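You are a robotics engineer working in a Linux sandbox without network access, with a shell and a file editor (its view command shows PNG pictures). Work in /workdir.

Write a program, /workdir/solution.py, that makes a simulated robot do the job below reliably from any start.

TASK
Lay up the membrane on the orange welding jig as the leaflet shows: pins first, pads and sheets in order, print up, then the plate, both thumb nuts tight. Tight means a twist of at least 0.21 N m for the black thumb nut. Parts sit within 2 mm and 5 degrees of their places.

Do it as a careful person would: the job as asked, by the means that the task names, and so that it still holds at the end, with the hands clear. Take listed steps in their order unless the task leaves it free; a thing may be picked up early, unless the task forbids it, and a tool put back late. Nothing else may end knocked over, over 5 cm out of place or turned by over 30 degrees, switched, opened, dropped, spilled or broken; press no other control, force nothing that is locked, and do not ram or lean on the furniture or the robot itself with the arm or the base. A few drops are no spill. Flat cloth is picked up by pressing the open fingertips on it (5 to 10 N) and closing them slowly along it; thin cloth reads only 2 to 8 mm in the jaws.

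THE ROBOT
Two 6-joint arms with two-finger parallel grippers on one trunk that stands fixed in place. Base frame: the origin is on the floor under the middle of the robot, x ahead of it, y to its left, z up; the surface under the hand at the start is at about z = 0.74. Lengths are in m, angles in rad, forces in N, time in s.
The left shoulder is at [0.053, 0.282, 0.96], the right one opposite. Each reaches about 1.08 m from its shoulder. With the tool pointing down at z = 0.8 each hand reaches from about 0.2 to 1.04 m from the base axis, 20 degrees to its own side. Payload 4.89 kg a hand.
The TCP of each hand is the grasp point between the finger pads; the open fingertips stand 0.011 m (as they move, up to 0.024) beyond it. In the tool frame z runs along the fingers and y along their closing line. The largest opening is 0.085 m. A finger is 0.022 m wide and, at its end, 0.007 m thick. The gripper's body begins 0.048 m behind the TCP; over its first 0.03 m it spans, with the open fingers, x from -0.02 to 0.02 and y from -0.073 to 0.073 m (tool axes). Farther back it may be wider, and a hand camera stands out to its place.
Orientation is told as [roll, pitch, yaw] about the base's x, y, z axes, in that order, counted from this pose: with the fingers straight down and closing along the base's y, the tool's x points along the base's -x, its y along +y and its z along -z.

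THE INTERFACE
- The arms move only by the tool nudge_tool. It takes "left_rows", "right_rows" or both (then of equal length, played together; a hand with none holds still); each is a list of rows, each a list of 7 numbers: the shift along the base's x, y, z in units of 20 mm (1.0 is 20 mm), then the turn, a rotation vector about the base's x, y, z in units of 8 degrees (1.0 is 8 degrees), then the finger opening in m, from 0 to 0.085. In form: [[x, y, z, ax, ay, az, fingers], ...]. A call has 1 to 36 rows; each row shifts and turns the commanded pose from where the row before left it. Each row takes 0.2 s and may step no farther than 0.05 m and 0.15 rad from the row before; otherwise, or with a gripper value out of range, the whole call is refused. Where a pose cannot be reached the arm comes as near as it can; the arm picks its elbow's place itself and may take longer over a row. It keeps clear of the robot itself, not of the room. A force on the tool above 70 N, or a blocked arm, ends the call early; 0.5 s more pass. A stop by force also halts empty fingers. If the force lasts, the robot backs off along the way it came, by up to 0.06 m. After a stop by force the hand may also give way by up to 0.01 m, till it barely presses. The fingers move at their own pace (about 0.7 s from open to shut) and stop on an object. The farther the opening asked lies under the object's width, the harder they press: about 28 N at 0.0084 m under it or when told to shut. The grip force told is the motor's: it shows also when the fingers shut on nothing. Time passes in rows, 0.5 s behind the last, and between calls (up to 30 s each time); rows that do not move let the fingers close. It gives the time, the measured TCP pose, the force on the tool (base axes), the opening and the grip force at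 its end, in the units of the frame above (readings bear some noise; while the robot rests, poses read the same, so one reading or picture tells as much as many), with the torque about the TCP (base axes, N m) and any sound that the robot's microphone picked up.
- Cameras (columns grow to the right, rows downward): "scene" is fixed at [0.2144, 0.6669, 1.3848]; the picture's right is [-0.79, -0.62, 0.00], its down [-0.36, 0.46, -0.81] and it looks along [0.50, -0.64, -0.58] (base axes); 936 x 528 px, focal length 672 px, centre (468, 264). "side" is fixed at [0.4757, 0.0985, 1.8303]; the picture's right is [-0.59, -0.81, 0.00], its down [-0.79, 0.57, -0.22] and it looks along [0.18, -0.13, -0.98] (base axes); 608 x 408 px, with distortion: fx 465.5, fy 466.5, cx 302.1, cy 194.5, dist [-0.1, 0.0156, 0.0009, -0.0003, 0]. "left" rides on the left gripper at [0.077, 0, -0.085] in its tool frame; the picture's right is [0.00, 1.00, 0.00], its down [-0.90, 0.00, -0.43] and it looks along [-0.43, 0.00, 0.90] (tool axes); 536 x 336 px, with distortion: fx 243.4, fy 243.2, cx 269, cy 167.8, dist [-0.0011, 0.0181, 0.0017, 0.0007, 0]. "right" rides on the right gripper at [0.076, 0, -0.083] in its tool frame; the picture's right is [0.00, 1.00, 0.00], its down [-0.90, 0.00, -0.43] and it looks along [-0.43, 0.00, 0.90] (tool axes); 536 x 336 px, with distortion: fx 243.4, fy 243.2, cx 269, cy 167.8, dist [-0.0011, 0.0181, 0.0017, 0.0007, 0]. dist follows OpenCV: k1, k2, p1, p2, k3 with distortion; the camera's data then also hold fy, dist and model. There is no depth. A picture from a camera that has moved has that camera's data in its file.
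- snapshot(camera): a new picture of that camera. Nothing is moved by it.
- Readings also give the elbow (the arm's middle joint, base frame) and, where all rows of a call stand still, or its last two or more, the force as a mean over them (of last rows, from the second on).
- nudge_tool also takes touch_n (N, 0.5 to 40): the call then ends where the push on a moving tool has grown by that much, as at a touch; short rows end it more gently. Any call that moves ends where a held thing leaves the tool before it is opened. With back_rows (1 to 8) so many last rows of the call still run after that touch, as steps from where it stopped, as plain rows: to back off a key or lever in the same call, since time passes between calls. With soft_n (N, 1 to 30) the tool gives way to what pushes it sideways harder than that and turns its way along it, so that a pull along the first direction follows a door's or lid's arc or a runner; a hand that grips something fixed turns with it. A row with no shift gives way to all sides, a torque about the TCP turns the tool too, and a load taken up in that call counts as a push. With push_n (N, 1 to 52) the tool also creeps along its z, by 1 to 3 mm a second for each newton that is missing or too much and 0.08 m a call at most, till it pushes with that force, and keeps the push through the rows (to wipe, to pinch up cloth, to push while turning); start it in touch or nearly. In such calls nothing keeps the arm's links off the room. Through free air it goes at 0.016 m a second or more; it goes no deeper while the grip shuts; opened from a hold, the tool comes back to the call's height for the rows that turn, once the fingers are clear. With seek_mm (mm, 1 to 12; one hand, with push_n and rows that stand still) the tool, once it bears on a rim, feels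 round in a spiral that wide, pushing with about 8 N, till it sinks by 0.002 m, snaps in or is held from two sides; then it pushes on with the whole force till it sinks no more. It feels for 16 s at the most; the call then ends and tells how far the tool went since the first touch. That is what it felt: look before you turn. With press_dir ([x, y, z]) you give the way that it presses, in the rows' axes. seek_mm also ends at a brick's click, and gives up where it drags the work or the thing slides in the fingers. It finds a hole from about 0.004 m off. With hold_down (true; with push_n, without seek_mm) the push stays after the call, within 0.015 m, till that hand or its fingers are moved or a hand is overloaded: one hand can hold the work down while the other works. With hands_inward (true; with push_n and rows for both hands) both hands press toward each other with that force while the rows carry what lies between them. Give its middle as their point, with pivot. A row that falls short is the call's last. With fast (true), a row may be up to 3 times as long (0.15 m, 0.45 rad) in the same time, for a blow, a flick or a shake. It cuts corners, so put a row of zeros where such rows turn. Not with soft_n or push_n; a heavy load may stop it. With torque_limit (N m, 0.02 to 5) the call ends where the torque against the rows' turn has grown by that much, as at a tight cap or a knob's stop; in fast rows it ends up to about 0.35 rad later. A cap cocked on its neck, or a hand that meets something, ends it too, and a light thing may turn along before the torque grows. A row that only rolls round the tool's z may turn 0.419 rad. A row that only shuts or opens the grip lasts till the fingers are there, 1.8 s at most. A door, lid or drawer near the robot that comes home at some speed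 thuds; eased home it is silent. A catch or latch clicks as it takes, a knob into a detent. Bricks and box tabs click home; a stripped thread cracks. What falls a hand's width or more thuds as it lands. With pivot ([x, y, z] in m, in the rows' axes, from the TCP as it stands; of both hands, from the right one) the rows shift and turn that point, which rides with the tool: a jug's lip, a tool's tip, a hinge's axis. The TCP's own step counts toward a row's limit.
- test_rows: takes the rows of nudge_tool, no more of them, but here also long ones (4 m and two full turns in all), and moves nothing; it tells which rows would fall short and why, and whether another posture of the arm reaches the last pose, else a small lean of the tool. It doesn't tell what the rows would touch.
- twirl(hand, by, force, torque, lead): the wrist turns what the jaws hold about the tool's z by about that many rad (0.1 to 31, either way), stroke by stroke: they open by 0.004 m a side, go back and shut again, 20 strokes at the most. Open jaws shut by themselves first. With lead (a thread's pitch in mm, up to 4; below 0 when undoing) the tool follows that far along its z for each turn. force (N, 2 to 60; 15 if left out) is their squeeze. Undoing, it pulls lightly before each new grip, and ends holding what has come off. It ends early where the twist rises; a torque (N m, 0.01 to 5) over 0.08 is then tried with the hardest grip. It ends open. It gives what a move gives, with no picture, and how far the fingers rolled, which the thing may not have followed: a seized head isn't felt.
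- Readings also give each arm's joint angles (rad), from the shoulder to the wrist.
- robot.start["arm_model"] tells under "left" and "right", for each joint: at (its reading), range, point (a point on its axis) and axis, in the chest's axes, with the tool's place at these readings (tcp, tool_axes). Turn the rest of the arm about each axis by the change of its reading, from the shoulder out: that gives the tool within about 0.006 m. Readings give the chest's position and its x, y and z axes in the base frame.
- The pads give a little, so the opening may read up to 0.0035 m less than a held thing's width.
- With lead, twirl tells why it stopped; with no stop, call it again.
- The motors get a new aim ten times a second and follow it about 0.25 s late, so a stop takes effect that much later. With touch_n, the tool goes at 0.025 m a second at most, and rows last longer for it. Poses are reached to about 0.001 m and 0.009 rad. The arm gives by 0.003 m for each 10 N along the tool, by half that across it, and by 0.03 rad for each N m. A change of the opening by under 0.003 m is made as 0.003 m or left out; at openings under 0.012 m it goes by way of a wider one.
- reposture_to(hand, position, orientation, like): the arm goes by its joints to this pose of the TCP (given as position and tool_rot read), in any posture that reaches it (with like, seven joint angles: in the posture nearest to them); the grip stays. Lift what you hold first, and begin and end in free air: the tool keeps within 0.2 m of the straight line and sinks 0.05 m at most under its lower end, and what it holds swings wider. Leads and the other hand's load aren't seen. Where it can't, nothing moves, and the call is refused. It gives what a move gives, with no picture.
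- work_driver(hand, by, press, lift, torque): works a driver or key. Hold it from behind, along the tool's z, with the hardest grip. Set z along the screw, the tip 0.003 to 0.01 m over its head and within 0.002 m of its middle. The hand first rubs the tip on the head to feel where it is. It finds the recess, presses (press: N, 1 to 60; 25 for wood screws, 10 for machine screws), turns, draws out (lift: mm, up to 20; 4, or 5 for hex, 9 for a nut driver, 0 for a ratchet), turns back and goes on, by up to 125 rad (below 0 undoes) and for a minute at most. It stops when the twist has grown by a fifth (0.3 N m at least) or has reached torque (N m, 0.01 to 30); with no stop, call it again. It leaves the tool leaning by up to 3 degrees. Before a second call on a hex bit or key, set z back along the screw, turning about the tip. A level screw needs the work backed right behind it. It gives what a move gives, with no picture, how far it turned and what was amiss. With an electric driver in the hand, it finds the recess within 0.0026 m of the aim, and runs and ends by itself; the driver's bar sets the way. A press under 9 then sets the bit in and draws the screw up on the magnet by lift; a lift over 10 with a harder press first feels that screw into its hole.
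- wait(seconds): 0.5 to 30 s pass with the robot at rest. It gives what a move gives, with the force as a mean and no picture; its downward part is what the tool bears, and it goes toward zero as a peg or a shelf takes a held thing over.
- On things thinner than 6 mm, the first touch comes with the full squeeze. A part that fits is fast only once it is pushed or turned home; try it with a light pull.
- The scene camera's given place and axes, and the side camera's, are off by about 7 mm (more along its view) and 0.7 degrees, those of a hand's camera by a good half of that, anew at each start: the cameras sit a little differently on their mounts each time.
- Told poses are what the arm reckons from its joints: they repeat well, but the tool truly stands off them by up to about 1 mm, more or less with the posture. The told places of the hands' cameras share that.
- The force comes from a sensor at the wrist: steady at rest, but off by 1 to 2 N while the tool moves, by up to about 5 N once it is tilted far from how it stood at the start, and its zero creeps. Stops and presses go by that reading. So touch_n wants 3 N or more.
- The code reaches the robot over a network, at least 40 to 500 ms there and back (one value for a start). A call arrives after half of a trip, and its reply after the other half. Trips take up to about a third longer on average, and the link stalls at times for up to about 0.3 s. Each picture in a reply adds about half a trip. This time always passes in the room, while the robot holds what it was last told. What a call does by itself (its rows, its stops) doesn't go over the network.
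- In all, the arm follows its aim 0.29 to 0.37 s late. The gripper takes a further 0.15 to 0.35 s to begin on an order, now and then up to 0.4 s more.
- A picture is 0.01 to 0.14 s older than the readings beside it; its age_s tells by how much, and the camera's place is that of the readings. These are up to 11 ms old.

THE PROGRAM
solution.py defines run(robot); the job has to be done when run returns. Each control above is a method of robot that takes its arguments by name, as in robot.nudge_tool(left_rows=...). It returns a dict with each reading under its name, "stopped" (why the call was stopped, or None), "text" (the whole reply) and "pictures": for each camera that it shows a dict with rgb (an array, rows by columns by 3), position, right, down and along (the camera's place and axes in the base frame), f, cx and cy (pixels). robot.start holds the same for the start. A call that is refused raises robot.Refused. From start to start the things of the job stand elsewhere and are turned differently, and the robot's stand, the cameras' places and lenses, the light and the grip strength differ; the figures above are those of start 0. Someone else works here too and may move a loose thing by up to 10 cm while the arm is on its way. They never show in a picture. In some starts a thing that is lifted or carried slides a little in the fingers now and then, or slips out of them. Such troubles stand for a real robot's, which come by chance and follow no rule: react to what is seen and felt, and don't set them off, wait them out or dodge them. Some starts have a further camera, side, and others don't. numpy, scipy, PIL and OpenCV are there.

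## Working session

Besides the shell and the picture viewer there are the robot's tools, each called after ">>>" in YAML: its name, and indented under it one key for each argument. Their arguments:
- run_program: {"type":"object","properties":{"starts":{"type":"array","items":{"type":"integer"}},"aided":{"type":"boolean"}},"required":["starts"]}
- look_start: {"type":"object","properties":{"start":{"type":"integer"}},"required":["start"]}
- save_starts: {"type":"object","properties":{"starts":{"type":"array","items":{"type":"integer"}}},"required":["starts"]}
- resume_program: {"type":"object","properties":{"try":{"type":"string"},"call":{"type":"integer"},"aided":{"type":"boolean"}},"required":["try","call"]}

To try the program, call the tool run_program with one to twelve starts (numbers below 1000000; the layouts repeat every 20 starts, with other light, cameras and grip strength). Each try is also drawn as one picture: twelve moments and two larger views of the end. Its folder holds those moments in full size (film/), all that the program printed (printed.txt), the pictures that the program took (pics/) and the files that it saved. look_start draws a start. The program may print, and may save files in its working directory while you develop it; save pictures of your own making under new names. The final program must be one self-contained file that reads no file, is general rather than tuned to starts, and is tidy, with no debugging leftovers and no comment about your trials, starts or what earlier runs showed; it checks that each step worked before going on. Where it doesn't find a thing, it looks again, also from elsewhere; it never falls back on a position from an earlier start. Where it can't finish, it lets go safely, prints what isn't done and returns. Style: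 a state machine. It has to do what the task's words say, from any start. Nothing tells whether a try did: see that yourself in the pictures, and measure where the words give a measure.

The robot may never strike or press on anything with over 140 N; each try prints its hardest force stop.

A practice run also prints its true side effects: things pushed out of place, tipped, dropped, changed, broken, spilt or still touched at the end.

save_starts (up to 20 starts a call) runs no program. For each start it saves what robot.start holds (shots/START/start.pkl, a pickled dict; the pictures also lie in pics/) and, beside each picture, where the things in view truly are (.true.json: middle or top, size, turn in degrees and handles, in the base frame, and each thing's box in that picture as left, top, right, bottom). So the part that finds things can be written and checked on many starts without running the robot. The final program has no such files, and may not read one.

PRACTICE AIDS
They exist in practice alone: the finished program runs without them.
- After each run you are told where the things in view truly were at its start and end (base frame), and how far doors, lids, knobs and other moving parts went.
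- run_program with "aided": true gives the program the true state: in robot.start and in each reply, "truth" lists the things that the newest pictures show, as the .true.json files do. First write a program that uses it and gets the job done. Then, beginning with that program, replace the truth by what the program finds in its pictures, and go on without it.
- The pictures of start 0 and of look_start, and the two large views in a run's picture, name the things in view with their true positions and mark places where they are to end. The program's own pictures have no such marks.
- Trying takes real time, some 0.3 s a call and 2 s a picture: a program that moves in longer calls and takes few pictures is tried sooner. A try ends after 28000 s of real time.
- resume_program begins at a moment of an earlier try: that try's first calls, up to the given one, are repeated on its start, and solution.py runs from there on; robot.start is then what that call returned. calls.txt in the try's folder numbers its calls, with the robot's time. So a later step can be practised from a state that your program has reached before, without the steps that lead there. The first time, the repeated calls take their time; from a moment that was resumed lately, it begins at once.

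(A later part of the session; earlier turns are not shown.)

>>> run_program:
  starts: [300,301,302,303,305,307,311,312,313,314]
  aided: true

```text
start 300: the program ran to its end; ended at 1006 s after 529 calls; force stops 0; side effects: none; picture: runs/027_start300/film.png
truly, at the start (base frame, m): silicone pad middle [0.782, 0.314, 0.769], turned -89.0 degrees; green circuit sheet middle [0.864, -0.278, 0.768], turned -91.0 degrees; yellow spacer sheet middle [0.864, 0.31, 0.768], turned -89.0 degrees; white circuit sheet middle [0.7, -0.276, 0.768], turned -91.0 degrees; blue face sheet middle [0.7, 0.312, 0.768], turned -89.0 degrees; silicone pad middle [0.782, -0.28, 0.769], turned -91.0 degrees; pressure plate middle [0.91, 0.017, 0.744], turned -91.0 degrees; register pin middle [0.862, 0.147, 0.754], turned -52.0 degrees; register pin middle [0.852, 0.022, 0.754], turned 87.0 degrees; register pin middle [0.804, -0.079, 0.754], turned 32.0 degrees; black thumb nut middle [0.809, 0.148, 0.749], turned 126.0 degrees; black thumb nut middle [0.595, 0.034, 0.749], turned -117.0 degrees
truly, at the end (base frame, m): silicone pad middle [0.719, 0.018, 0.776], turned -90.0 degrees; green circuit sheet middle [0.719, 0.017, 0.771], turned -90.0 degrees; yellow spacer sheet middle [0.719, 0.017, 0.772], turned -90.0 degrees; white circuit sheet middle [0.719, 0.017, 0.773], turned -90.0 degrees; blue face sheet middle [0.719, 0.017, 0.774], turned -90.0 degrees; silicone pad middle [0.719, 0.017, 0.769], turned -90.0 degrees; pressure plate middle [0.72, 0.018, 0.782], turned -90.0 degrees; register pin middle [0.732, 0.1, 0.771], turned -49.0 degrees; register pin middle [0.708, 0.1, 0.771], turned 136.0 degrees; register pin middle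 [0.72, -0.065, 0.771], turned 80.0 degrees; black thumb nut middle [0.81, 0.188, 0.749], turned 133.0 degrees; black thumb nut middle [0.595, 0.034, 0.749], turned -117.0 degrees; keycap middle [0.717, 0.52, 0.751], turned -85.0 degrees; keycap middle [0.764, 0.522, 0.751], turned -91.0 degrees; keycap middle [0.766, 0.573, 0.751], turned -94.0 degrees; keycap middle [0.716, 0.673, 0.751], turned -90.0 degrees
[9] carry_layer: forced drop
[9] carry_layer: forced drop
[9] carry_layer: forced drop
[9] carry_layer: forced drop
[9] carry_layer: forced drop
[9] carry_layer: the left arm was stopped in row 5 (left hand): the held thing left the tool; the commanded pose i
[10] Not done: nut, nut
steps 10 t 1006 cpu 148 injected 5

start 301: the program ran to its end; ended at 1116 s after 658 calls; force stops 0; side effects: none; picture: runs/027_start301/film.png
truly, at the start (base frame, m): silicone pad middle [0.632, 0.314, 0.769], turned -89.0 degrees; green circuit sheet middle [0.714, -0.278, 0.768], turned -91.0 degrees; yellow spacer sheet middle [0.714, 0.31, 0.768], turned -89.0 degrees; white circuit sheet middle [0.55, -0.276, 0.768], turned -91.0 degrees; blue face sheet middle [0.55, 0.312, 0.768], turned -89.0 degrees; silicone pad middle [0.632, -0.28, 0.769], turned -91.0 degrees; pressure plate middle [0.76, 0.015, 0.744], turned -92.0 degrees; register pin middle [0.68, 0.059, 0.758], turned -90.0 degrees; register pin middle [0.702, 0.025, 0.754], turned 26.0 degrees; register pin middle [0.488, -0.024, 0.754], turned -21.0 degrees; black thumb nut middle [0.805, 0.235, 0.749], turned 113.0 degrees; black thumb nut middle [0.399, -0.318, 0.749], turned -126.0 degrees; keycap middle [0.713, 0.521, 0.751], turned -88.0 degrees; leaflet middle [0.907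, -0.023, 0.873], turned -90.0 degrees; keycap middle [0.665, 0.523, 0.751], turned -88.0 degrees; keycap middle [0.614, 0.522, 0.751], turned -91.0 degrees
truly, at the end (base frame, m): silicone pad middle [0.569, 0.017, 0.776], turned -90.0 degrees; green circuit sheet middle [0.569, 0.017, 0.771], turned -90.0 degrees; yellow spacer sheet middle [0.569, 0.017, 0.772], turned -90.0 degrees; white circuit sheet middle [0.569, 0.017, 0.773], turned -90.0 degrees; blue face sheet middle [0.569, 0.017, 0.774], turned -90.0 degrees; silicone pad middle [0.569, 0.017, 0.769], turned -90.0 degrees; pressure plate middle [0.57, 0.018, 0.782], turned -90.0 degrees; register pin middle [0.582, 0.099, 0.771], turned 12.0 degrees; register pin middle [0.558, 0.099, 0.771], turned -12.0 degrees; register pin middle [0.57, -0.065, 0.77], turned 34.0 degrees; black thumb nut middle [0.805, 0.235, 0.749], turned 113.0 degrees; black thumb nut middle [0.399, -0.318, 0.749], turned -126.0 degrees; keycap middle [0.567, 0.52, 0.751], turned -85.0 degrees; keycap middle [0.565, 0.574, 0.751], turned -91.0 degrees; keycap middle [0.614, 0.522, 0.751], turned -91.0 degrees; keycap middle [0.565, 0.624, 0.751], turned -93.0 degrees
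[2] insert_pin: the left arm was stopped in row 5 (left hand): the held thing left the tool; the commanded pose is
[2] inspect: the pin is not where it seemed to be
[9] carry_layer: forced drop
[9] carry_layer: the plate is not in the jaws
[9] carry_layer: forced drop
[9] carry_layer: forced drop
[9] carry_layer: the right arm was stopped in row 5 (right hand): the held thing left the tool; the commanded pose
[9] carry_layer: the left arm was stopped in row 6 (left hand): the held thing left the tool; the commanded pose i
[9] carry_layer: forced drop
[9] carry_layer: forced drop
[10] Not done: nut, nut
steps 10 t 1116 cpu 192 injected 5

start 302: the program ran to its end; ended at 1089 s after 539 calls; force stops 0; side effects: none; picture: runs/027_start302/film.png
truly, at the start (base frame, m): silicone pad middle [0.682, 0.264, 0.769], turned -89.0 degrees; green circuit sheet middle [0.764, -0.328, 0.768], turned -91.0 degrees; yellow spacer sheet middle [0.764, 0.26, 0.768], turned -89.0 degrees; white circuit sheet middle [0.6, -0.326, 0.768], turned -91.0 degrees; blue face sheet middle [0.6, 0.262, 0.768], turned -89.0 degrees; silicone pad middle [0.682, -0.33, 0.769], turned -91.0 degrees; pressure plate middle [0.795, -0.028, 0.744], turned -96.0 degrees; register pin middle [0.702, 0.048, 0.754], turned -34.0 degrees; register pin middle [0.73, -0.033, 0.758], turned -90.0 degrees; register pin middle [0.73, -0.075, 0.758], turned -90.0 degrees; black thumb nut middle [0.696, 0.1, 0.749], turned -16.0 degrees; black thumb nut middle [0.866, -0.348, 0.749], turned -119.0 degrees; keycap middle [0.617, 0.47, 0.751], turned -85.0 degrees; keycap middle [0.664, 0.472, 0.751], turned -91.0 degrees; keycap middle [0.715, 0.473, 0.751], turned -88.0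 degrees; keycap middle [0.763, 0.471, 0.751], turned -88.0 degrees
truly, at the end (base frame, m): silicone pad middle [0.619, -0.032, 0.769], turned -90.0 degrees; green circuit sheet middle [0.619, -0.032, 0.771], turned -90.0 degrees; yellow spacer sheet middle [0.619, -0.032, 0.772], turned -90.0 degrees; white circuit sheet middle [0.619, -0.032, 0.773], turned -90.0 degrees; blue face sheet middle [0.62, -0.033, 0.774], turned -90.0 degrees; silicone pad middle [0.62, -0.033, 0.776], turned -90.0 degrees; pressure plate middle [0.619, -0.032, 0.782], turned -90.0 degrees; register pin middle [0.632, 0.05, 0.771], turned -44.0 degrees; register pin middle [0.62, -0.114, 0.771], turned -128.0 degrees; register pin middle [0.608, 0.05, 0.771], turned -29.0 degrees; black thumb nut middle [0.703, 0.162, 0.755], turned 95.0 degrees; black thumb nut middle [0.866, -0.348, 0.749], turned -119.0 degrees; keycap middle [0.617, 0.47, 0.751], turned -85.0 degrees; keycap middle [0.615, 0.524, 0.751], turned -91.0 degrees; keycap middle [0.664, 0.472, 0.751], turned -91.0 degrees; keycap middle [0.715, 0.473, 0.751], turned -88.0 degrees
[5] carry_layer: the left arm was stopped in row 10 (left hand): the held thing left the tool; the commanded pose 
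[9] carry_layer: forced drop
[9] carry_layer: forced drop
[9] carry_layer: forced drop
[9] carry_layer: forced drop
[9] carry_layer: forced drop
[9] carry_layer: the right arm was stopped in row 6 (right hand): the held thing left the tool; the commanded pose
[10] Not done: nut, nut
steps 10 t 1088 cpu 162 injected 5

start 303: the program ran to its end; ended at 1026 s after 568 calls; force stops 0; side effects: none; picture: runs/027_start303/film.png
truly, at the start (base frame, m): silicone pad middle [0.832, 0.264, 0.769], turned -89.0 degrees; green circuit sheet middle [0.914, -0.328, 0.768], turned -91.0 degrees; yellow spacer sheet middle [0.914, 0.26, 0.768], turned -89.0 degrees; white circuit sheet middle [0.75, -0.326, 0.768], turned -91.0 degrees; blue face sheet middle [0.75, 0.262, 0.768], turned -89.0 degrees; silicone pad middle [0.832, -0.33, 0.769], turned -91.0 degrees; pressure plate middle [0.942, -0.02, 0.744], turned -89.0 degrees; register pin middle [0.646, 0.213, 0.754], turned -141.0 degrees; register pin middle [0.88, -0.033, 0.758], turned -90.0 degrees; register pin middle [0.838, -0.031, 0.754], turned 79.0 degrees; black thumb nut middle [0.684, 0.133, 0.749], turned -27.0 degrees; black thumb nut middle [0.628, -0.017, 0.749], turned -55.0 degrees; keycap middle [0.767, 0.47, 0.751], turned -85.0 degrees; keycap middle [0.814, 0.472, 0.751], turned -91.0 degrees; keycap middle [0.765, 0.524, 0.751], turned -91.0 degrees; keycap middle [0.865, 0.473, 0.751], turned -88.0 degrees
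truly, at the end (base frame, m): silicone pad middle [0.77, -0.032, 0.769], turned -90.0 degrees; green circuit sheet middle [0.77, -0.033, 0.771], turned -90.0 degrees; yellow spacer sheet middle [0.77, -0.033, 0.772], turned -90.0 degrees; white circuit sheet middle [0.77, -0.032, 0.773], turned -90.0 degrees; blue face sheet middle [0.77, -0.032, 0.774], turned -90.0 degrees; silicone pad middle [0.77, -0.032, 0.776], turned -90.0 degrees; pressure plate middle [0.77, -0.033, 0.782], turned -90.0 degrees; register pin middle [0.758, 0.05, 0.771], turned -91.0 degrees; black thumb nut middle [0.684, 0.133, 0.749], turned -27.0 degrees; black thumb nut middle [0.628, -0.017, 0.749], turned -55.0 degrees; keycap middle [0.767, 0.47, 0.751], turned -85.0 degrees; keycap middle [0.765, 0.524, 0.751], turned -91.0 degrees; keycap middle [0.765, 0.574, 0.751], turned -93.0 degrees; keycap middle [0.766, 0.623, 0.751], turned -90.0 degrees; keycap middle [0.814, 0.472, 0.751], turned -91.0 degrees; keycap middle [0.816, 0.523, 0.751], turned -94.0 degrees
[9] carry_layer: forced drop
[9] carry_layer: forced drop
[9] carry_layer: forced drop
[9] carry_layer: forced drop
[9] carry_layer: forced drop
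[10] Not done: nut, nut
steps 10 t 1026 cpu 167 injected 5

start 305: the program ran to its end; ended at 856 s after 503 calls; force stops 0; side effects: none; picture: runs/027_start305/film.png
truly, at the start (base frame, m): silicone pad middle [0.782, 0.364, 0.769], turned -89.0 degrees; green circuit sheet middle [0.864, -0.228, 0.768], turned -91.0 degrees; yellow spacer sheet middle [0.864, 0.36, 0.768], turned -89.0 degrees; white circuit sheet middle [0.7, -0.226, 0.768], turned -91.0 degrees; blue face sheet middle [0.7, 0.362, 0.768], turned -89.0 degrees; silicone pad middle [0.782, -0.23, 0.769], turned -91.0 degrees; pressure plate middle [0.887, 0.054, 0.744], turned -84.0 degrees; register pin middle [0.807, 0.182, 0.754], turned 176.0 degrees; register pin middle [0.782, 0.084, 0.754], turned 83.0 degrees; register pin middle [0.786, 0.029, 0.754], turned -56.0 degrees; black thumb nut middle [1.097, 0.223, 0.749], turned 18.0 degrees; black thumb nut middle [0.579, -0.139, 0.749], turned 151.0 degrees
truly, at the end (base frame, m): silicone pad middle [0.72, 0.067, 0.776], turned -90.0 degrees; green circuit sheet middle [0.72, 0.067, 0.771], turned -90.0 degrees; yellow spacer sheet middle [0.72, 0.067, 0.772], turned -90.0 degrees; white circuit sheet middle [0.72, 0.068, 0.773], turned -90.0 degrees; blue face sheet middle [0.72, 0.067, 0.774], turned -90.0 degrees; silicone pad middle [0.72, 0.067, 0.769], turned -90.0 degrees; pressure plate middle [0.72, 0.067, 0.782], turned -90.0 degrees; register pin middle [0.732, 0.15, 0.771], turned 148.0 degrees; register pin middle [0.708, 0.149, 0.771], turned 134.0 degrees; register pin middle [0.72, -0.015, 0.77], turned -6.0 degrees; black thumb nut middle [1.097, 0.223, 0.749], turned 18.0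 degrees; black thumb nut middle [0.579, -0.139, 0.749], turned 151.0 degrees; keycap middle [0.717, 0.57, 0.751], turned -85.0 degrees; keycap middle [0.715, 0.624, 0.751], turned -91.0 degrees; keycap middle [0.715, 0.674, 0.751], turned -93.0 degrees; keycap middle [0.764, 0.572, 0.751], turned -91.0 degrees
[9] carry_layer: forced drop
[9] carry_layer: forced drop
[9] carry_layer: forced drop
[9] carry_layer: forced drop
[9] carry_layer: forced drop
[10] Not done: nut, nut
steps 10 t 856 cpu 132 injected 5

start 307: the program ran to its end; ended at 1268 s after 590 calls; force stops 0; side effects: none; picture: runs/027_start307/film.png
truly, at the start (base frame, m): silicone pad middle [0.732, 0.314, 0.769], turned -89.0 degrees; green circuit sheet middle [0.814, -0.278, 0.768], turned -91.0 degrees; yellow spacer sheet middle [0.814, 0.31, 0.768], turned -89.0 degrees; white circuit sheet middle [0.65, -0.276, 0.768], turned -91.0 degrees; blue face sheet middle [0.65, 0.312, 0.768], turned -89.0 degrees; silicone pad middle [0.732, -0.28, 0.769], turned -91.0 degrees; pressure plate middle [0.86, 0.017, 0.744], turned -91.0 degrees; register pin middle [0.797, 0.129, 0.754], turned 156.0 degrees; register pin middle [0.78, 0.017, 0.758], turned -90.0 degrees; register pin middle [0.766, -0.085, 0.754], turned 175.0 degrees; black thumb nut middle [0.485, 0.358, 0.749], turned -142.0 degrees; black thumb nut middle [0.804, -0.067, 0.749], turned 179.0 degrees; keycap middle [0.667, 0.52, 0.751], turned -85.0 degrees; keycap middle [0.714, 0.522, 0.751], turned -91.0 degrees; keycap middle [0.665, 0.574, 0.751], turned -91.0 degrees; keycap middle [0.765, 0.523, 0.751], turned -88.0 degrees
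truly, at the end (base frame, m): silicone pad middle [0.67, 0.018, 0.769], turned -90.0 degrees; green circuit sheet middle [0.67, 0.017, 0.771], turned -90.0 degrees; yellow spacer sheet middle [0.67, 0.017, 0.772], turned -90.0 degrees; white circuit sheet middle [0.67, 0.018, 0.773], turned -90.0 degrees; blue face sheet middle [0.67, 0.018, 0.774], turned -90.0 degrees; silicone pad middle [0.67, 0.018, 0.776], turned -90.0 degrees; pressure plate middle [0.671, 0.018, 0.782], turned -90.0 degrees; register pin middle [0.682, 0.099, 0.771], turned 125.0 degrees; register pin middle [0.658, 0.1, 0.771], turned -39.0 degrees; register pin middle [0.67, -0.064, 0.771], turned -139.0 degrees; black thumb nut middle [0.485, 0.358, 0.749], turned -142.0 degrees; black thumb nut middle [0.835, -0.052, 0.749], turned -172.0 degrees; keycap middle [0.667, 0.52, 0.751], turned -85.0 degrees; keycap middle [0.665, 0.574, 0.751], turned -91.0 degrees; keycap middle [0.665, 0.624, 0.751], turned -93.0 degrees; keycap middle [0.714, 0.522, 0.751], turned -91.0 degrees
[9] carry_layer: the left arm was stopped in row 7 (left hand): the held thing left the tool; the commanded pose i
[9] carry_layer: forced drop
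[9] carry_layer: the right arm was stopped in row 8 (right hand): the held thing left the tool; the commanded pose
[9] carry_layer: forced drop
[9] carry_layer: forced drop
[9] carry_layer: forced drop
[9] carry_layer: forced drop
[10] Not done: nut, nut
steps 10 t 1268 cpu 183 injected 5

start 311: the program ran to its end; ended at 971 s after 526 calls; force stops 0; side effects: none; picture: runs/027_start311/film.png
truly, at the start (base frame, m): silicone pad middle [0.682, 0.264, 0.769], turned -89.0 degrees; green circuit sheet middle [0.764, -0.328, 0.768], turned -91.0 degrees; yellow spacer sheet middle [0.764, 0.26, 0.768], turned -89.0 degrees; white circuit sheet middle [0.6, -0.326, 0.768], turned -91.0 degrees; blue face sheet middle [0.6, 0.262, 0.768], turned -89.0 degrees; silicone pad middle [0.682, -0.33, 0.769], turned -91.0 degrees; pressure plate middle [0.819, -0.046, 0.744], turned -89.0 degrees; register pin middle [0.707, -0.005, 0.754], turned 176.0 degrees; register pin middle [0.73, -0.033, 0.758], turned -90.0 degrees; register pin middle [0.728, -0.171, 0.754], turned 133.0 degrees; black thumb nut middle [0.745, 0.065, 0.749], turned 159.0 degrees; black thumb nut middle [0.86, -0.261, 0.749], turned -48.0 degrees
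truly, at the end (base frame, m): silicone pad middle [0.62, -0.033, 0.776], turned -90.0 degrees; green circuit sheet middle [0.62, -0.033, 0.771], turned -90.0 degrees; yellow spacer sheet middle [0.62, -0.033, 0.772], turned -90.0 degrees; white circuit sheet middle [0.62, -0.032, 0.773], turned -90.0 degrees; blue face sheet middle [0.62, -0.033, 0.774], turned -90.0 degrees; silicone pad middle [0.62, -0.033, 0.769], turned -90.0 degrees; pressure plate middle [0.62, -0.032, 0.782], turned -90.0 degrees; register pin middle [0.632, 0.05, 0.77], turned -79.0 degrees; register pin middle [0.608, 0.05, 0.77], turned -57.0 degrees; black thumb nut middle [0.753, 0.046, 0.749], turned -109.0 degrees; black thumb nut middle [0.86, -0.261, 0.749], turned -48.0 degrees; keycap middle [0.617, 0.471, 0.751], turned -85.0 degrees; keycap middle [0.615, 0.524, 0.751], turned -91.0 degrees; keycap middle [0.615, 0.574, 0.751], turned -93.0 degrees; keycap middle [0.664, 0.472, 0.751], turned -91.0 degrees; keycap middle [0.666, 0.523, 0.751], turned -94.0 degrees
[9] carry_layer: forced drop
[9] carry_layer: forced drop
[9] carry_layer: forced drop
[9] carry_layer: forced drop
[9] carry_layer: the plate is not in the jaws
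[9] carry_layer: forced drop
[10] Not done: nut, nut
steps 10 t 971 cpu 160 injected 5

start 312: the program ran to its end; ended at 945 s after 515 calls; force stops 0; side effects: none; picture: runs/027_start312/film.png
truly, at the start (base frame, m): silicone pad middle [0.682, 0.314, 0.769], turned -89.0 degrees; green circuit sheet middle [0.764, -0.278, 0.768], turned -91.0 degrees; yellow spacer sheet middle [0.764, 0.31, 0.768], turned -89.0 degrees; white circuit sheet middle [0.6, -0.276, 0.768], turned -91.0 degrees; blue face sheet middle [0.6, 0.312, 0.768], turned -89.0 degrees; silicone pad middle [0.682, -0.28, 0.769], turned -91.0 degrees; pressure plate middle [0.8, 0.025, 0.744], turned -97.0 degrees; register pin middle [0.431, 0.272, 0.754], turned -3.0 degrees; register pin middle [0.73, 0.017, 0.758], turned -90.0 degrees; register pin middle [0.844, -0.155, 0.754], turned 142.0 degrees; black thumb nut middle [0.488, 0.147, 0.749], turned 98.0 degrees; black thumb nut middle [0.856, -0.26, 0.749], turned -121.0 degrees; keycap middle [0.617, 0.52, 0.751], turned -85.0 degrees; keycap middle [0.664, 0.522, 0.751], turned -91.0 degrees
truly, at the end (base frame, m): silicone pad middle [0.619, 0.018, 0.776], turned -90.0 degrees; green circuit sheet middle [0.619, 0.017, 0.771], turned -90.0 degrees; yellow spacer sheet middle [0.619, 0.018, 0.772], turned -90.0 degrees; white circuit sheet middle [0.62, 0.018, 0.773], turned -90.0 degrees; blue face sheet middle [0.62, 0.018, 0.774], turned -90.0 degrees; silicone pad middle [0.619, 0.017, 0.769], turned -90.0 degrees; pressure plate middle [0.62, 0.017, 0.782], turned -90.0 degrees; register pin middle [0.608, 0.099, 0.77], turned 27.0 degrees; register pin middle [0.632, 0.099, 0.77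], turned -110.0 degrees; register pin middle [0.62, -0.065, 0.771], turned -147.0 degrees; black thumb nut middle [0.488, 0.147, 0.749], turned 98.0 degrees; black thumb nut middle [0.856, -0.26, 0.749], turned -121.0 degrees; keycap middle [0.617, 0.52, 0.751], turned -85.0 degrees; keycap middle [0.664, 0.522, 0.751], turned -91.0 degrees; keycap middle [0.616, 0.673, 0.751], turned -90.0 degrees; keycap middle [0.715, 0.523, 0.751], turned -88.0 degrees
[9] carry_layer: forced drop
[9] carry_layer: forced drop
[9] carry_layer: forced drop
[9] carry_layer: forced drop
[9] carry_layer: forced drop
[9] pick: the plate is not in the jaws
[10] Not done: nut, nut
steps 10 t 945 cpu 150 injected 5

start 313: the program ran to its end; ended at 1007 s after 542 calls; force stops 0; side effects: none; picture: runs/027_start313/film.png
truly, at the start (base frame, m): silicone pad middle [0.732, 0.414, 0.769], turned -89.0 degrees; green circuit sheet middle [0.814, -0.178, 0.768], turned -91.0 degrees; yellow spacer sheet middle [0.814, 0.41, 0.768], turned -89.0 degrees; white circuit sheet middle [0.65, -0.176, 0.768], turned -91.0 degrees; blue face sheet middle [0.65, 0.412, 0.768], turned -89.0 degrees; silicone pad middle [0.732, -0.18, 0.769], turned -91.0 degrees; pressure plate middle [0.85, 0.093, 0.744], turned -89.0 degrees; register pin middle [0.499, 0.307, 0.754], turned 111.0 degrees; register pin middle [0.78, 0.117, 0.758], turned -90.0 degrees; register pin middle [0.511, -0.07, 0.754], turned -85.0 degrees; black thumb nut middle [0.566, 0.258, 0.749], turned -86.0 degrees; black thumb nut middle [0.539, -0.184, 0.749], turned 34.0 degrees
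truly, at the end (base frame, m): silicone pad middle [0.669, 0.118, 0.769], turned -90.0 degrees; green circuit sheet middle [0.669, 0.117, 0.771], turned -90.0 degrees; yellow spacer sheet middle [0.669, 0.118, 0.772], turned -90.0 degrees; white circuit sheet middle [0.669, 0.118, 0.773], turned -90.0 degrees; blue face sheet middle [0.669, 0.118, 0.774], turned -90.0 degrees; silicone pad middle [0.669, 0.118, 0.776], turned -90.0 degrees; pressure plate middle [0.67, 0.118, 0.782], turned -90.0 degrees; register pin middle [0.658, 0.2, 0.771], turned 140.0 degrees; register pin middle [0.682, 0.2, 0.771], turned -121.0 degrees; register pin middle [0.67, 0.036, 0.771], turned -124.0 degrees; black thumb nut middle [0.566, 0.258, 0.749], turned -86.0 degrees; black thumb nut middle [0.539, -0.184, 0.749], turned 34.0 degrees; keycap middle [0.667, 0.621, 0.751], turned -85.0 degrees; keycap middle [0.665, 0.674, 0.751], turned -91.0 degrees; keycap middle [0.714, 0.622, 0.751], turned -91.0 degrees; keycap middle [0.665, 0.724, 0.751], turned -93.0 degrees
[9] carry_layer: forced drop
[9] pick: the plate is not in the jaws
[9] carry_layer: forced drop
[9] carry_layer: forced drop
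[9] carry_layer: forced drop
[9] carry_layer: forced drop
[9] carry_layer: the left arm was stopped in row 6 (left hand): the held thing left the tool; the commanded pose i
[10] Not done: nut, nut
steps 10 t 1007 cpu 164 injected 5

start 314: the program ran to its end; ended at 933 s after 505 calls; force stops 0; side effects: none; picture: runs/027_start314/film.png
truly, at the start (base frame, m): silicone pad middle [0.732, 0.264, 0.769], turned -89.0 degrees; green circuit sheet middle [0.814, -0.328, 0.768], turned -91.0 degrees; yellow spacer sheet middle [0.814, 0.26, 0.768], turned -89.0 degrees; white circuit sheet middle [0.65, -0.326, 0.768], turned -91.0 degrees; blue face sheet middle [0.65, 0.262, 0.768], turned -89.0 degrees; silicone pad middle [0.732, -0.33, 0.769], turned -91.0 degrees; pressure plate middle [0.856, -0.101, 0.744], turned -89.0 degrees; register pin middle [0.855, 0.053, 0.754], turned 121.0 degrees; register pin middle [0.78, -0.033, 0.758], turned -90.0 degrees; register pin middle [0.789, -0.153, 0.754], turned 159.0 degrees; black thumb nut middle [0.931, 0.215, 0.749], turned 44.0 degrees; black thumb nut middle [0.909, -0.324, 0.749], turned -80.0 degrees; keycap middle [0.667, 0.47, 0.751], turned -85.0 degrees; keycap middle [0.714, 0.472, 0.751], turned -91.0 degrees; keycap middle [0.765, 0.473, 0.751], turned -88.0 degrees; keycap middle [0.665, 0.524, 0.751], turned -91.0 degrees
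truly, at the end (base frame, m): silicone pad middle [0.669, -0.033, 0.769], turned -90.0 degrees; green circuit sheet middle [0.67, -0.033, 0.771], turned -90.0 degrees; yellow spacer sheet middle [0.67, -0.033, 0.772], turned -90.0 degrees; white circuit sheet middle [0.669, -0.033, 0.773], turned -90.0 degrees; blue face sheet middle [0.67, -0.033, 0.774], turned -90.0 degrees; silicone pad middle [0.669, -0.033, 0.776], turned -90.0 degrees; pressure plate middle [0.67, -0.033, 0.782], turned -90.0 degrees; register pin middle [0.658, 0.049, 0.771], turned 134.0 degrees; register pin middle [0.67, -0.115, 0.771], turned -142.0 degrees; black thumb nut middle [0.931, 0.215, 0.749], turned 44.0 degrees; black thumb nut middle [0.909, -0.324, 0.749], turned -80.0 degrees; keycap middle [0.667, 0.47, 0.751], turned -85.0 degrees; keycap middle [0.665, 0.524, 0.751], turned -91.0 degrees; keycap middle [0.665, 0.574, 0.751], turned -93.0 degrees; keycap middle [0.714, 0.472, 0.751], turned -91.0 degrees; keycap middle [0.716, 0.523, 0.751], turned -94.0 degrees
[9] carry_layer: forced drop
[9] carry_layer: forced drop
[9] carry_layer: forced drop
[9] carry_layer: forced drop
[9] carry_layer: forced drop
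[10] Not done: nut, nut
steps 10 t 932 cpu 149 injected 5
```

```bash
cd /workdir; cat tmp/z2a.txt | cut -c1-200; for d in runs/027_*; do echo $d; awk '/step 9 choose/{f=1} f' $d/log.txt | grep -E 'INJECT|TROUBLE|slid to|== .* shove|plan|inhand' | grep -v 'forced drop' | awk '/plan/{if(p)next; p=1} !/plan/{p=0} /inhand/{if(q)next; q=1} !/inhand/{q=0} {print}' | sed -E 's/truth .* err/err/; s/-> seat.*(err|cpu)/\1/' | cut -c1-130; done | head -150
```

```text
026_start213 32 done
026_start218 33 done
026_start219 29 done
026_start214 29 done
026_start215 28 done
022_start200 32 done
022_start201 28 done
022_start202 29 done
022_start203 31 done
022_start204 28 done
022_start205 32 done
022_start206 33 done
022_start207 31 done
022_start208 50 pad carry_layer off 32 n 74 0.72 holes 2.0 [ 1.1 14.2  3.1] [-0.3 -0.   0.5] old (0.65, array([ 1.2, -1.4,  3.2]), array([-0.27, -0.01,  0.53]))
022_start208 51 pad lay_layer off 33 n 74 0.67 holes 0.0 [ 0.4  7.  -0. ] [-0.2  0.  -0. ] old (0.66, array([ 0.4,  0.3, -0. ]), array([-0.17,  0.01, -0.02]))
022_start208 52 pad lay_layer off 33 n 69 0.67 holes 1.0 [-0.4 15.5  0. ] [ 0.2 -0.  -0. ] old (0.61, array([-0.4,  0.3, -0. ]), array([ 0.18,  0.  , -0.02]))
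022_start208 53 pad lay_layer off 33 n 70 0.67 holes 0.0 [0.3 9.2 0. ] [-0. -0. -0.] old (0.64, array([0.3, 0.5, 0. ]), array([-0.05,  0.  , -0.01]))
022_start208 54 pad lay_layer off 32 n 69 0.67 holes 1.8 [-0.2 14.2 -0.3] [0.4 0.  0. ] old (0.62, array([-0.3, -0.3, -0.4]), array([0.36, 0.  , 0.02]))
022_start208 55 pad lay_layer off 33 n 74 0.69 holes 0.0 [0.2 9.3 0.1] [ 0.1 -0.  -0. ] old (0.67, array([0.2, 3.3, 0.1]), array([ 0.05, -0.03, -0.  ]))
022_start208 56 pad lay_layer off 29 n 67 0.63 holes 0.0 [-0.2  6.5 -0. ] [-0.  0. -0.] old (0.61, array([-0.2, -2.6,  0. ]), array([-0.04,  0.  , -0.01]))
022_start208 57 pad lay_layer off 32 n 73 0.72 holes 1.2 [-0.  16.9 -0.1] [ 0.  0. -0.] old (0.64, array([-0. ,  0.1, -0.2]), array([ 0.06, -0.01, -0.02]))
022_start208 58 pad lay_layer off 32 n 70 0.64 holes 0.0 [0.4 5.9 0.6] [-0.1  0.  -0. ] old (0.62, array([ 0.3, -0.4,  0.7]), array([-0.09,  0.01, -0.05]))
022_start208 59 pad lay_layer off 32 n 79 0.8 holes 1.0 [-0.4 15.6 -0.2] [-0.   0.  -0.1] old (0.69, array([-0.4,  4.2, -0.2]), array([ 0.02,  0.01, -0.05]))
022_start208 60 pad lay_layer off 28 n 74 0.69 holes 0.0 [ 0.6  5.4 -0.2] [-0. -0. -0.] old (0.66, array([ 0.6,  1.4, -0.2]), array([-0.03, -0.03, -0.03]))
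022_start208 61 pad lay_layer off 27 n 67 0.65 holes 0.0 [-0.2  5.3  0.2] [-0. -0. -0.] old (0.6, array([-0.2, -0.7,  0.2]), array([ 0.01, -0.01, -0.01]))
022_start208 73 pad lay_layer off -22 n 47 0.46 holes 1.0 [-0.  -0.6 -0.2] [-0.5  0.1  0. ] old (0.46, array([-0. , -0.6, -0.2]), array([-0.46,  0.08,  0.04]))
022_start208 74 pad lay_layer off -22 n 55 0.54 holes 1.0 [ 0.3  0.2 -0.1] [ 0.2  0.  -0.1] old (0.54, array([ 0.3,  0.2, -0.1]), array([ 0.19,  0.  , -0.07]))
022_start208 75 pad lay_layer off -22 n 56 0.55 holes 1.0 [ 0.  -0.1  0.3] [-0.  0. -0.] old (0.55, array([ 0. , -0.1,  0.3]), array([-0.05,  0.03, -0.02]))
022_start208 45 done
022_start209 35 done
runs/027_start300
   plan plate [0.9093 0.0178 0.7446] tilt 0 yaw -0 left c2.4 o0.064 g[ 0.  3. 25.] ang[ 90. -29.   0.] cpu 0.5
   inhand share 0.99 n 101 d [-1.5  0.   0. ] rot [0.27 0.03 0.16] err [-1.7  0.9  0.5]
!! INJECT plate at [0.132 0.034 0.09 ]
   plan plate [0.8664 0.0536 0.7507] tilt 15 yaw 9 left c2.0 o0.064 g[ 0.  1. 26.] ang[102. -22.  11.] cpu 0.3
   inhand share 0.98 n 96 d [-1.7 -0.8 -0.2] rot [0.5  0.03 0.03] err [-1.3 -0.   0.3]
!! INJECT plate at [0.101 0.02  0.09 ]
   plan plate [0.8223 0.0376 0.7548] tilt 0 yaw -9 left c1.1 o0.064 g[-0.  0. 23.] ang[-99.   0.   0.] cpu 0.4
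   inhand share 1.00 n 102 d [-0.1  0.3 -0.3] rot [ 0.43 -0.14  0.11] err [-0.2  0.6 -0.5]
!! INJECT plate at [ 0.061 -0.037  0.09 ]
   plan plate [ 0.8168 -0.0162  0.7551] tilt 0 yaw 3 right c1.2 o0.064 g[ 0. -0. 23.] ang[93.  0. -0.] cpu 0.5
   inhand share 0.96 n 80 d [ 0.1 -0.3 -0.2] rot [0.16 0.03 0.  ] err [0.6 0.  0.9]
!! INJECT plate at [ 0.115 -0.032  0.09 ]
   plan plate [ 0.8286 -0.0151  0.7555] tilt 0 yaw -1 right c0.6 o0.064 g[ 0. -0. 23.] ang[89.  0. -0.] cpu 0.1
   inhand share 0.94 n 78 d [-0.  -0.2  0.4] rot [ 0.04 -0.02  0.04] err [0.2 0.5 0.9]
!! INJECT plate at [0.018 0.007 0.09 ]
   plan plate [0.7889 0.0217 0.7524] tilt 18 yaw 0 left c4.7 o0.058 g[-0. 80. 23.] ang[-90.   0.  18.] cpu 1.4
!! TROUBLE carry_layer the left arm was stopped in row 5 (left hand): the held thing left the tool; the commanded pose is now the 
   plan plate [0.7868 0.0469 0.7519] tilt 19 yaw -0 left c4.9 o0.059 g[-0. 60. 23.] ang[-90.   0.  17.] cpu 1.3
   inhand share 0.88 n 82 d [-0.5  0.5 -2.1] rot [0.28 0.37 0.09] err [-0.9 -0.6 -0.4]
runs/027_start301
   plan plate [0.7591 0.0136 0.7443] tilt 0 yaw -2 right c0.9 o0.064 g[ 0. -0. 23.] ang[88.  0. -0.] cpu 0.3
   inhand share 0.96 n 89 d [0.3 0.  0. ] rot [ 0.08 -0.03 -0.17] err [1.1 0.1 0. ]
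!! INJECT plate at [0.034 0.012 0.09 ]
   plan plate [0.6351 0.0276 0.7531] tilt 19 yaw -2 right c4.8 o0.058 g[ 0. 80. 23.] ang[88.  0. 19.] cpu 3.8
   inhand share 0.93 n 94 d [  0.3  -4.1 -18.2] rot [-12.61   0.08  -0.19] err [-0.2 -1.3 -0. ]
!! INJECT plate at [ 0.125 -0.005  0.09 ]
   plan plate [0.7202 0.0001 0.7497] tilt 13 yaw 1 right c0.9 o0.064 g[ 0. -0. 23.] ang[91. -0. 13.] cpu 0.3
   inhand share 0.95 n 87 d [0.3 0.7 0.5] rot [ 0.13 -0.06 -0.09] err [0.3 0.3 0.4]
!! INJECT plate at [0.029 0.044 0.09 ]
   plan plate [0.6399 0.0685 0.7516] tilt 18 yaw -0 right c2.2 o0.058 g[ 0. 40. 24.] ang[90.  0. 18.] cpu 0.9
   inhand share 0.91 n 97 d [ 0.1 -0.1 -2.6] rot [0.41 0.1  0.09] err [-0.4 -1.5 -0.9]
!! INJECT plate at [0.046 0.042 0.09 ]
   plan plate [0.6382 0.0553 0.752 ] tilt 18 yaw -0 right c2.7 o0.058 g[ 0. 40. 23.] ang[90.  0. 18.] cpu 1.6
   inhand share 0.94 n 101 d [ 0.2 -0.2 -0.8] rot [ 0.14  0.34 -0.11] err [ 0.3 -0.5 -0.4]
!! INJECT plate at [ 0.1   -0.038  0.09 ]
   plan plate [ 0.6786 -0.0169  0.7549] tilt 1 yaw 7 left c0.7 o0.064 g[-0.  0. 23.] ang[-83.   0.   1.] cpu 0.2
   inhand share 0.82 n 80 d [ 0.2 -0.4 -1.9] rot [ 0.78 -0.05 -0.1 ] err [-0.1 -0.5 -1.3]
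runs/027_start302
   plan plate [ 0.7947 -0.0298  0.7433] tilt 0 yaw -6 right c1.1 o0.064 g[ 0.  4. 24.] ang[ 84. -11.   1.] cpu 0.4
   inhand share 1.00 n 85 d [-0.2  0.1  0.6] rot [0.27 0.1  0.04] err [-0.1  0.8  0.3]
!! INJECT plate at [ 0.07  -0.039  0.09 ]
   plan plate [ 0.6919 -0.0699  0.7556] tilt 2 yaw -4 right c3.3 o0.059 g[ 0.  4. 24.] ang[ 86. -11.   7.] cpu 3.4
   inhand share 0.97 n 83 d [ 0.5 -0.4 -1.4] rot [ 0.23 -0.09 -0.03] err [ 0.  1. -0.]
!! INJECT plate at [0.115 0.028 0.09 ]
   plan plate [ 0.7374 -0.0017  0.755 ] tilt 1 yaw -4 right c0.8 o0.064 g[ 0. -0. 23.] ang[86.  0.  1.] cpu 0.4
   inhand share 0.97 n 86 d [ 0.3 -0.1 -0.5] rot [ 0.12 -0.08 -0.15] err [0.3 0.5 0.4]
!! INJECT plate at [0.053 0.002 0.09 ]
   plan plate [ 0.684  -0.0314  0.7522] tilt 21 yaw 0 right c7.2 o0.059 g[ -0. -80.  23.] ang[90.  0. 19.] cpu 2.0
   inhand share 0.86 n 63 d [-0.2 -0.7 -0.9] rot [0.28 0.02 0.04] err [ 0.4  0.9 -0.3]
!! INJECT plate at [ 0.013 -0.023  0.09 ]
   plan plate [ 0.6889 -0.0616  0.7511] tilt 19 yaw 0 right c3.6 o0.059 g[ -0. -60.  23.] ang[90.  0. 16.] cpu 1.3
   inhand share 0.99 n 81 d [ 0.3 -0.4 -0.3] rot [ 0.49 -0.16 -0.1 ] err [-0.2  1.   0.5]
!! INJECT plate at [ 0.071 -0.026  0.09 ]
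   plan plate [ 0.6887 -0.0588  0.7554] tilt 2 yaw 4 right c4.4 o0.059 g[ -0. -64.  24.] ang[-87.  11.   7.] cpu 3.1
!! TROUBLE carry_layer the right arm was stopped in row 6 (right hand): the held thing left the tool; the commanded pose is now th
   plan plate [ 0.689  -0.0606  0.7513] tilt 19 yaw 0 left c3.7 o0.059 g[ -0. -60.  23.] ang[-90.   0.  17.] cpu 1.4
   inhand share 0.74 n 79 d [ 0.6 -0.6  0.6] rot [0.72 0.03 0.16] err [-0.2 -0.6  1.9]
runs/027_start303
   plan plate [ 0.9411 -0.0199  0.7436] tilt 0 yaw 1 right c3.5 o0.064 g[-0. -7. 24.] ang[-89.  46.   1.] cpu 0.6
   inhand share 0.88 n 105 d [-0.7  0.5  0. ] rot [-0.29  0.03  0.21] err [-0.6 -0.5  0.1]
!! INJECT plate at [0.097 0.036 0.09 ]
   plan plate [0.8521 0.0038 0.7515] tilt 16 yaw -0 NO GRIP err [-0.9 -0.2 -0.5] cpu 4.7
== 610 step 9 shove
   slid to plate [ 0.8521 -0.1162  0.7515] tilt 16 yaw -0 edge -inf
   plan plate [ 0.8506 -0.1158  0.7515] tilt 17 yaw -0 right c3.9 o0.064 g[ -0. -80.  23.] ang[ 90.  -0. -17.] cpu 1.6
   inhand share 0.97 n 74 d [-0.6  0.3 -0.6] rot [ 0.11 -0.2   0.04] err [-0.7 -0.5  0.9]
!! INJECT plate at [0.092 0.006 0.09 ]
   plan plate [ 0.8514 -0.0314  0.751 ] tilt 16 yaw 1 NO GRIP err [-0.6 -0.4  0. ] cpu 4.7
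== 706 step 9 shove
   slid to plate [ 0.8523 -0.1164  0.751 ] tilt 16 yaw 1 edge -inf
   plan plate [ 0.8505 -0.116   0.7515] tilt 17 yaw -0 right c3.9 o0.064 g[ -0. -80.  23.] ang[ 90.  -0. -17.] cpu 2.1
   inhand share 0.99 n 75 d [-0.7 -0.9 -1. ] rot [-0.3  -0.08  0.11] err [-1.  -0.9  0.5]
!! INJECT plate at [ 0.09  -0.021  0.09 ]
   plan plate [ 0.8507 -0.0535  0.7513] tilt 16 yaw 1 NO GRIP err [-0.3 -0.5  0.3] cpu 4.8
== 803 step 9 shove
   slid to plate [ 0.8514 -0.1135  0.7513] tilt 16 yaw 1 edge -inf
   plan plate [ 0.8505 -0.1127  0.7512] tilt 16 yaw -0 right c4.1 o0.064 g[ -0. -80.  23.] ang[ 90.  -0. -16.] cpu 2.5
   inhand share 1.00 n 76 d [-1.1  0.1 -0.5] rot [ 0.2  -0.06  0.33] err [-1.  -0.4  0.3]
!! INJECT plate at [ 0.058 -0.025  0.09 ]
   plan plate [ 0.8386 -0.0559  0.7512] tilt 19 yaw 0 right c4.3 o0.059 g[ -0. -64.  24.] ang[-91.  12.  16.] cpu 0.9
   inhand share 0.96 n 90 d [-0.3  0.1 -1.3] rot [ 0.16  0.21 -0.28] err [-0.3 -0.1  0.4]
!! INJECT plate at [ 0.019 -0.03   0.09 ]
   plan plate [ 0.8386 -0.0609  0.7516] tilt 19 yaw 0 right c4.2 o0.059 g[ -0. -64.  24.] ang[-91.  12.  16.] cpu 0.8
   inhand share 0.76 n 70 d [-2.2 -0.  -0.7] rot [-2.74 -0.02  0.76] err [-2.8  0.5 11.9]
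runs/027_start305
   plan plate [0.8864 0.0526 0.7445] tilt 0 yaw 7 left c2.4 o0.064 g[ 0.  2. 25.] ang[ 97. -11.  -1.] cpu 0.7
   inhand share 0.99 n 79 d [-1.2 -0.  -1.1] rot [-0.05 -0.09 -0.1 ] err [-1.7 -0.3 -0.2]
!! INJECT plate at [0.074 0.004 0.09 ]
   plan plate [0.7938 0.0707 0.7558] tilt 1 yaw -3 left c2.6 o0.059 g[ 0.  4. 24.] ang[ 88. -11.   4.] cpu 1.6
   inhand share 0.99 n 80 d [-1.1 -0.4 -1.2] rot [ 0.26 -0.07  0.15] err [-1.2 -0.6 -0.3]
!! INJECT plate at [ 0.086 -0.042  0.09 ]
   plan plate [0.7988 0.0236 0.7557] tilt 0 yaw 8 left c2.2 o0.059 g[-0.  0. 23.] ang[-82.  -0.   2.] cpu 1.4
   inhand share 0.97 n 86 d [-0.7 -0.2 -1.7] rot [ 0.47 -0.19  0.11] err [-0.8 -0.2 -0.9]
!! INJECT plate at [0.11  0.028 0.09 ]
   plan plate [0.8255 0.0946 0.7553] tilt 0 yaw -0 left c0.5 o0.064 g[-0.  0. 23.] ang[-90.  -0.  -0.] cpu 0.1
   inhand share 0.95 n 84 d [-0.3 -0.  -0.8] rot [ 0.38 -0.01 -0.11] err [-1.2 -0.6 -0.8]
!! INJECT plate at [ 0.138 -0.004  0.09 ]
   plan plate [0.8997 0.0599 0.7441] tilt 0 yaw -7 left c1.5 o0.064 g[ 0.  4. 24.] ang[ 83. -11.   1.] cpu 0.3
   inhand share 1.00 n 79 d [-1.1  0.7 -0.5] rot [-0.21 -0.02  0.19] err [-1.3 -0.5  0. ]
!! INJECT plate at [0.034 0.021 0.09 ]
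   plan plate [0.7974 0.0902 0.7556] tilt 1 yaw 6 left c2.3 o0.059 g[-0.  0. 23.] ang[-84.  -1.   5.] cpu 1.7
   inhand share 0.79 n 71 d [-0.4  0.  -2.7] rot [ 0.1  -0.19  0.46] err [-1.  -0.3 -0.8]
runs/027_start307
   plan plate [0.8597 0.0171 0.7444] tilt 0 yaw -1 left c1.1 o0.064 g[-0.  0. 23.] ang[-91.  -0.   0.] cpu 0.3
== 694 step 9 shove
   slid to plate [ 0.7502 -0.0656  0.752 ] tilt 16 yaw 0 edge -inf
   plan plate [ 0.7496 -0.0666  0.7518] tilt 17 yaw 0 right c3.8 o0.064 g[ -0. -80.  23.] ang[ 90.   0. -17.] cpu 2.5
   inhand share 0.98 n 170 d [  1.   -9.2 -32.5] rot [-22.25   0.27  -0.05] err [ 0.5 -0.6  1. ]
!! INJECT plate at [ 0.086 -0.044  0.09 ]
   plan plate [ 0.7511 -0.0375  0.7513] tilt 17 yaw 0 NO GRIP err [ 1.1 -0.5  0.3] cpu 6.7
== 811 step 9 shove
   slid to plate [ 0.7619 -0.035   0.7513] tilt 17 yaw 5 edge -inf
   plan plate [ 0.7578 -0.0369  0.7529] tilt 21 yaw 4 NO GRIP err [ 0.8 -0.9 -0.1] cpu 6.3
== 859 step 9 shove
   slid to plate [ 0.7594 -0.0619  0.7529] tilt 21 yaw 4 edge -inf
   plan plate [ 0.7508 -0.0578  0.7513] tilt 16 yaw 0 right c7.1 o0.065 g[ -0. -85.  26.] ang[-86.  38. -11.] cpu 3.1
   inhand share 0.97 n 90 d [-0.5  0.1 -4.5] rot [-2.09 -0.15  0.24] err [-0.7 -1.2 -0.5]
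!! INJECT plate at [ 0.141 -0.019  0.09 ]
   plan plate [0.8227 0.0031 0.7572] tilt 6 yaw -6 left c0.9 o0.064 g[-0.  0. 23.] ang[-96.  -6.   1.] cpu 0.3
   inhand share 0.97 n 89 d [-0.7  0.5 -0.3] rot [ 0.21 -0.14 -0.18] err [-0.7 -0.5  0.2]
!! INJECT plate at [0.095 0.04  0.09 ]
   plan plate [0.7618 0.0581 0.7553] tilt 17 yaw 5 left c3.1 o0.059 g[ -0. -24.  24.] ang[-83.  12. -13.] cpu 2.2
   inhand share 0.99 n 75 d [-0.4  0.6 -2.4] rot [ 0.63 -0.02  0.11] err [-0.9 -0.7  0.1]
!! INJECT plate at [0.028 0.022 0.09 ]
   plan plate [0.7393 0.0327 0.7563] tilt 1 yaw -6 left c4.1 o0.058 g[ 0. 62. 25.] ang[ 85. -20.   3.] cpu 2.9
   inhand share 0.57 n 58 d [  2.2   3.1 -17.3] rot [17.47 -0.17  1.82] err [ 2.4 -7.4 13.8]
!! INJECT plate at [0.118 0.004 0.09 ]
   plan plate [0.7933 0.04   0.7578] tilt 3 yaw 9 left c0.6 o0.064 g[-0.  0. 23.] ang[-81.  -3.   0.] cpu 0.2
   inhand share 0.79 n 75 d [-0.4  0.8 -3.8] rot [ 0.69  0.07 -0.02] err [-0.  -1.1 -0.3]
runs/027_start311
   plan plate [ 0.8186 -0.0461  0.7458] tilt 0 yaw 1 right c1.1 o0.064 g[ 0. -0. 23.] ang[91.  0.  0.] cpu 0.4
   inhand share 1.00 n 84 d [ 0.8 -0.   0. ] rot [-0.04 -0.06  0.16] err [1.3 0.3 0.8]
!! INJECT plate at [0.119 0.022 0.09 ]
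   plan plate [ 0.7361 -0.0116  0.7599] tilt 3 yaw 10 left c0.5 o0.064 g[-0.  0. 23.] ang[-80.   3.   2.] cpu 0.1
   inhand share 0.98 n 86 d [ 0.3 -0.1 -0.3] rot [ 0.34 -0.08 -0.19] err [ 0.6 -1.  -0.6]
!! INJECT plate at [0.027 0.037 0.09 ]
   plan plate [0.6975 0.006  0.7585] tilt 6 yaw 0 left c3.8 o0.059 g[-0. -4. 24.] ang[-89.  11.  -2.] cpu 4.2
   inhand share 0.92 n 83 d [ 0.6 -0.4 -2.3] rot [ 0.41 -0.11 -0.1 ] err [ 0.3 -1.3 -0.7]
!! INJECT plate at [0.07  0.039 0.09 ]
   plan plate [0.6906 0.0063 0.7552] tilt 0 yaw -1 right c7.6 o0.059 g[ 0.  4. 24.] ang[ 89. -11.   4.] cpu 3.5
   inhand share 0.98 n 83 d [ 0.9  0.2 -2.2] rot [ 0.17 -0.04 -0.12] err [1.7 0.8 0.3]
!! INJECT plate at [ 0.092 -0.016  0.09 ]
   plan plate [ 0.7018 -0.0494  0.7523] tilt 17 yaw 0 NO GRIP err [ 1.8 -0.4  1.3] cpu 8.4
== 772 step 9 shove
   slid to plate [ 0.7019 -0.1144  0.7523] tilt 17 yaw 0 edge -inf
   plan plate [ 0.7014 -0.1146  0.7523] tilt 17 yaw 0 left c3.9 o0.064 g[ -0. -80.  23.] ang[-90.   0. -17.] cpu 2.7
   inhand share 0.96 n 73 d [ 0.7  0.6 -1. ] rot [ 0.15 -0.2   0.17] err [ 1.  -0.1  1.8]
!! INJECT plate at [0.023 0.006 0.09 ]
   plan plate [ 0.6903 -0.0279  0.7565] tilt 1 yaw -2 right c4.5 o0.059 g[ 0.  4. 24.] ang[ 88. -11.   5.] cpu 3.6
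```

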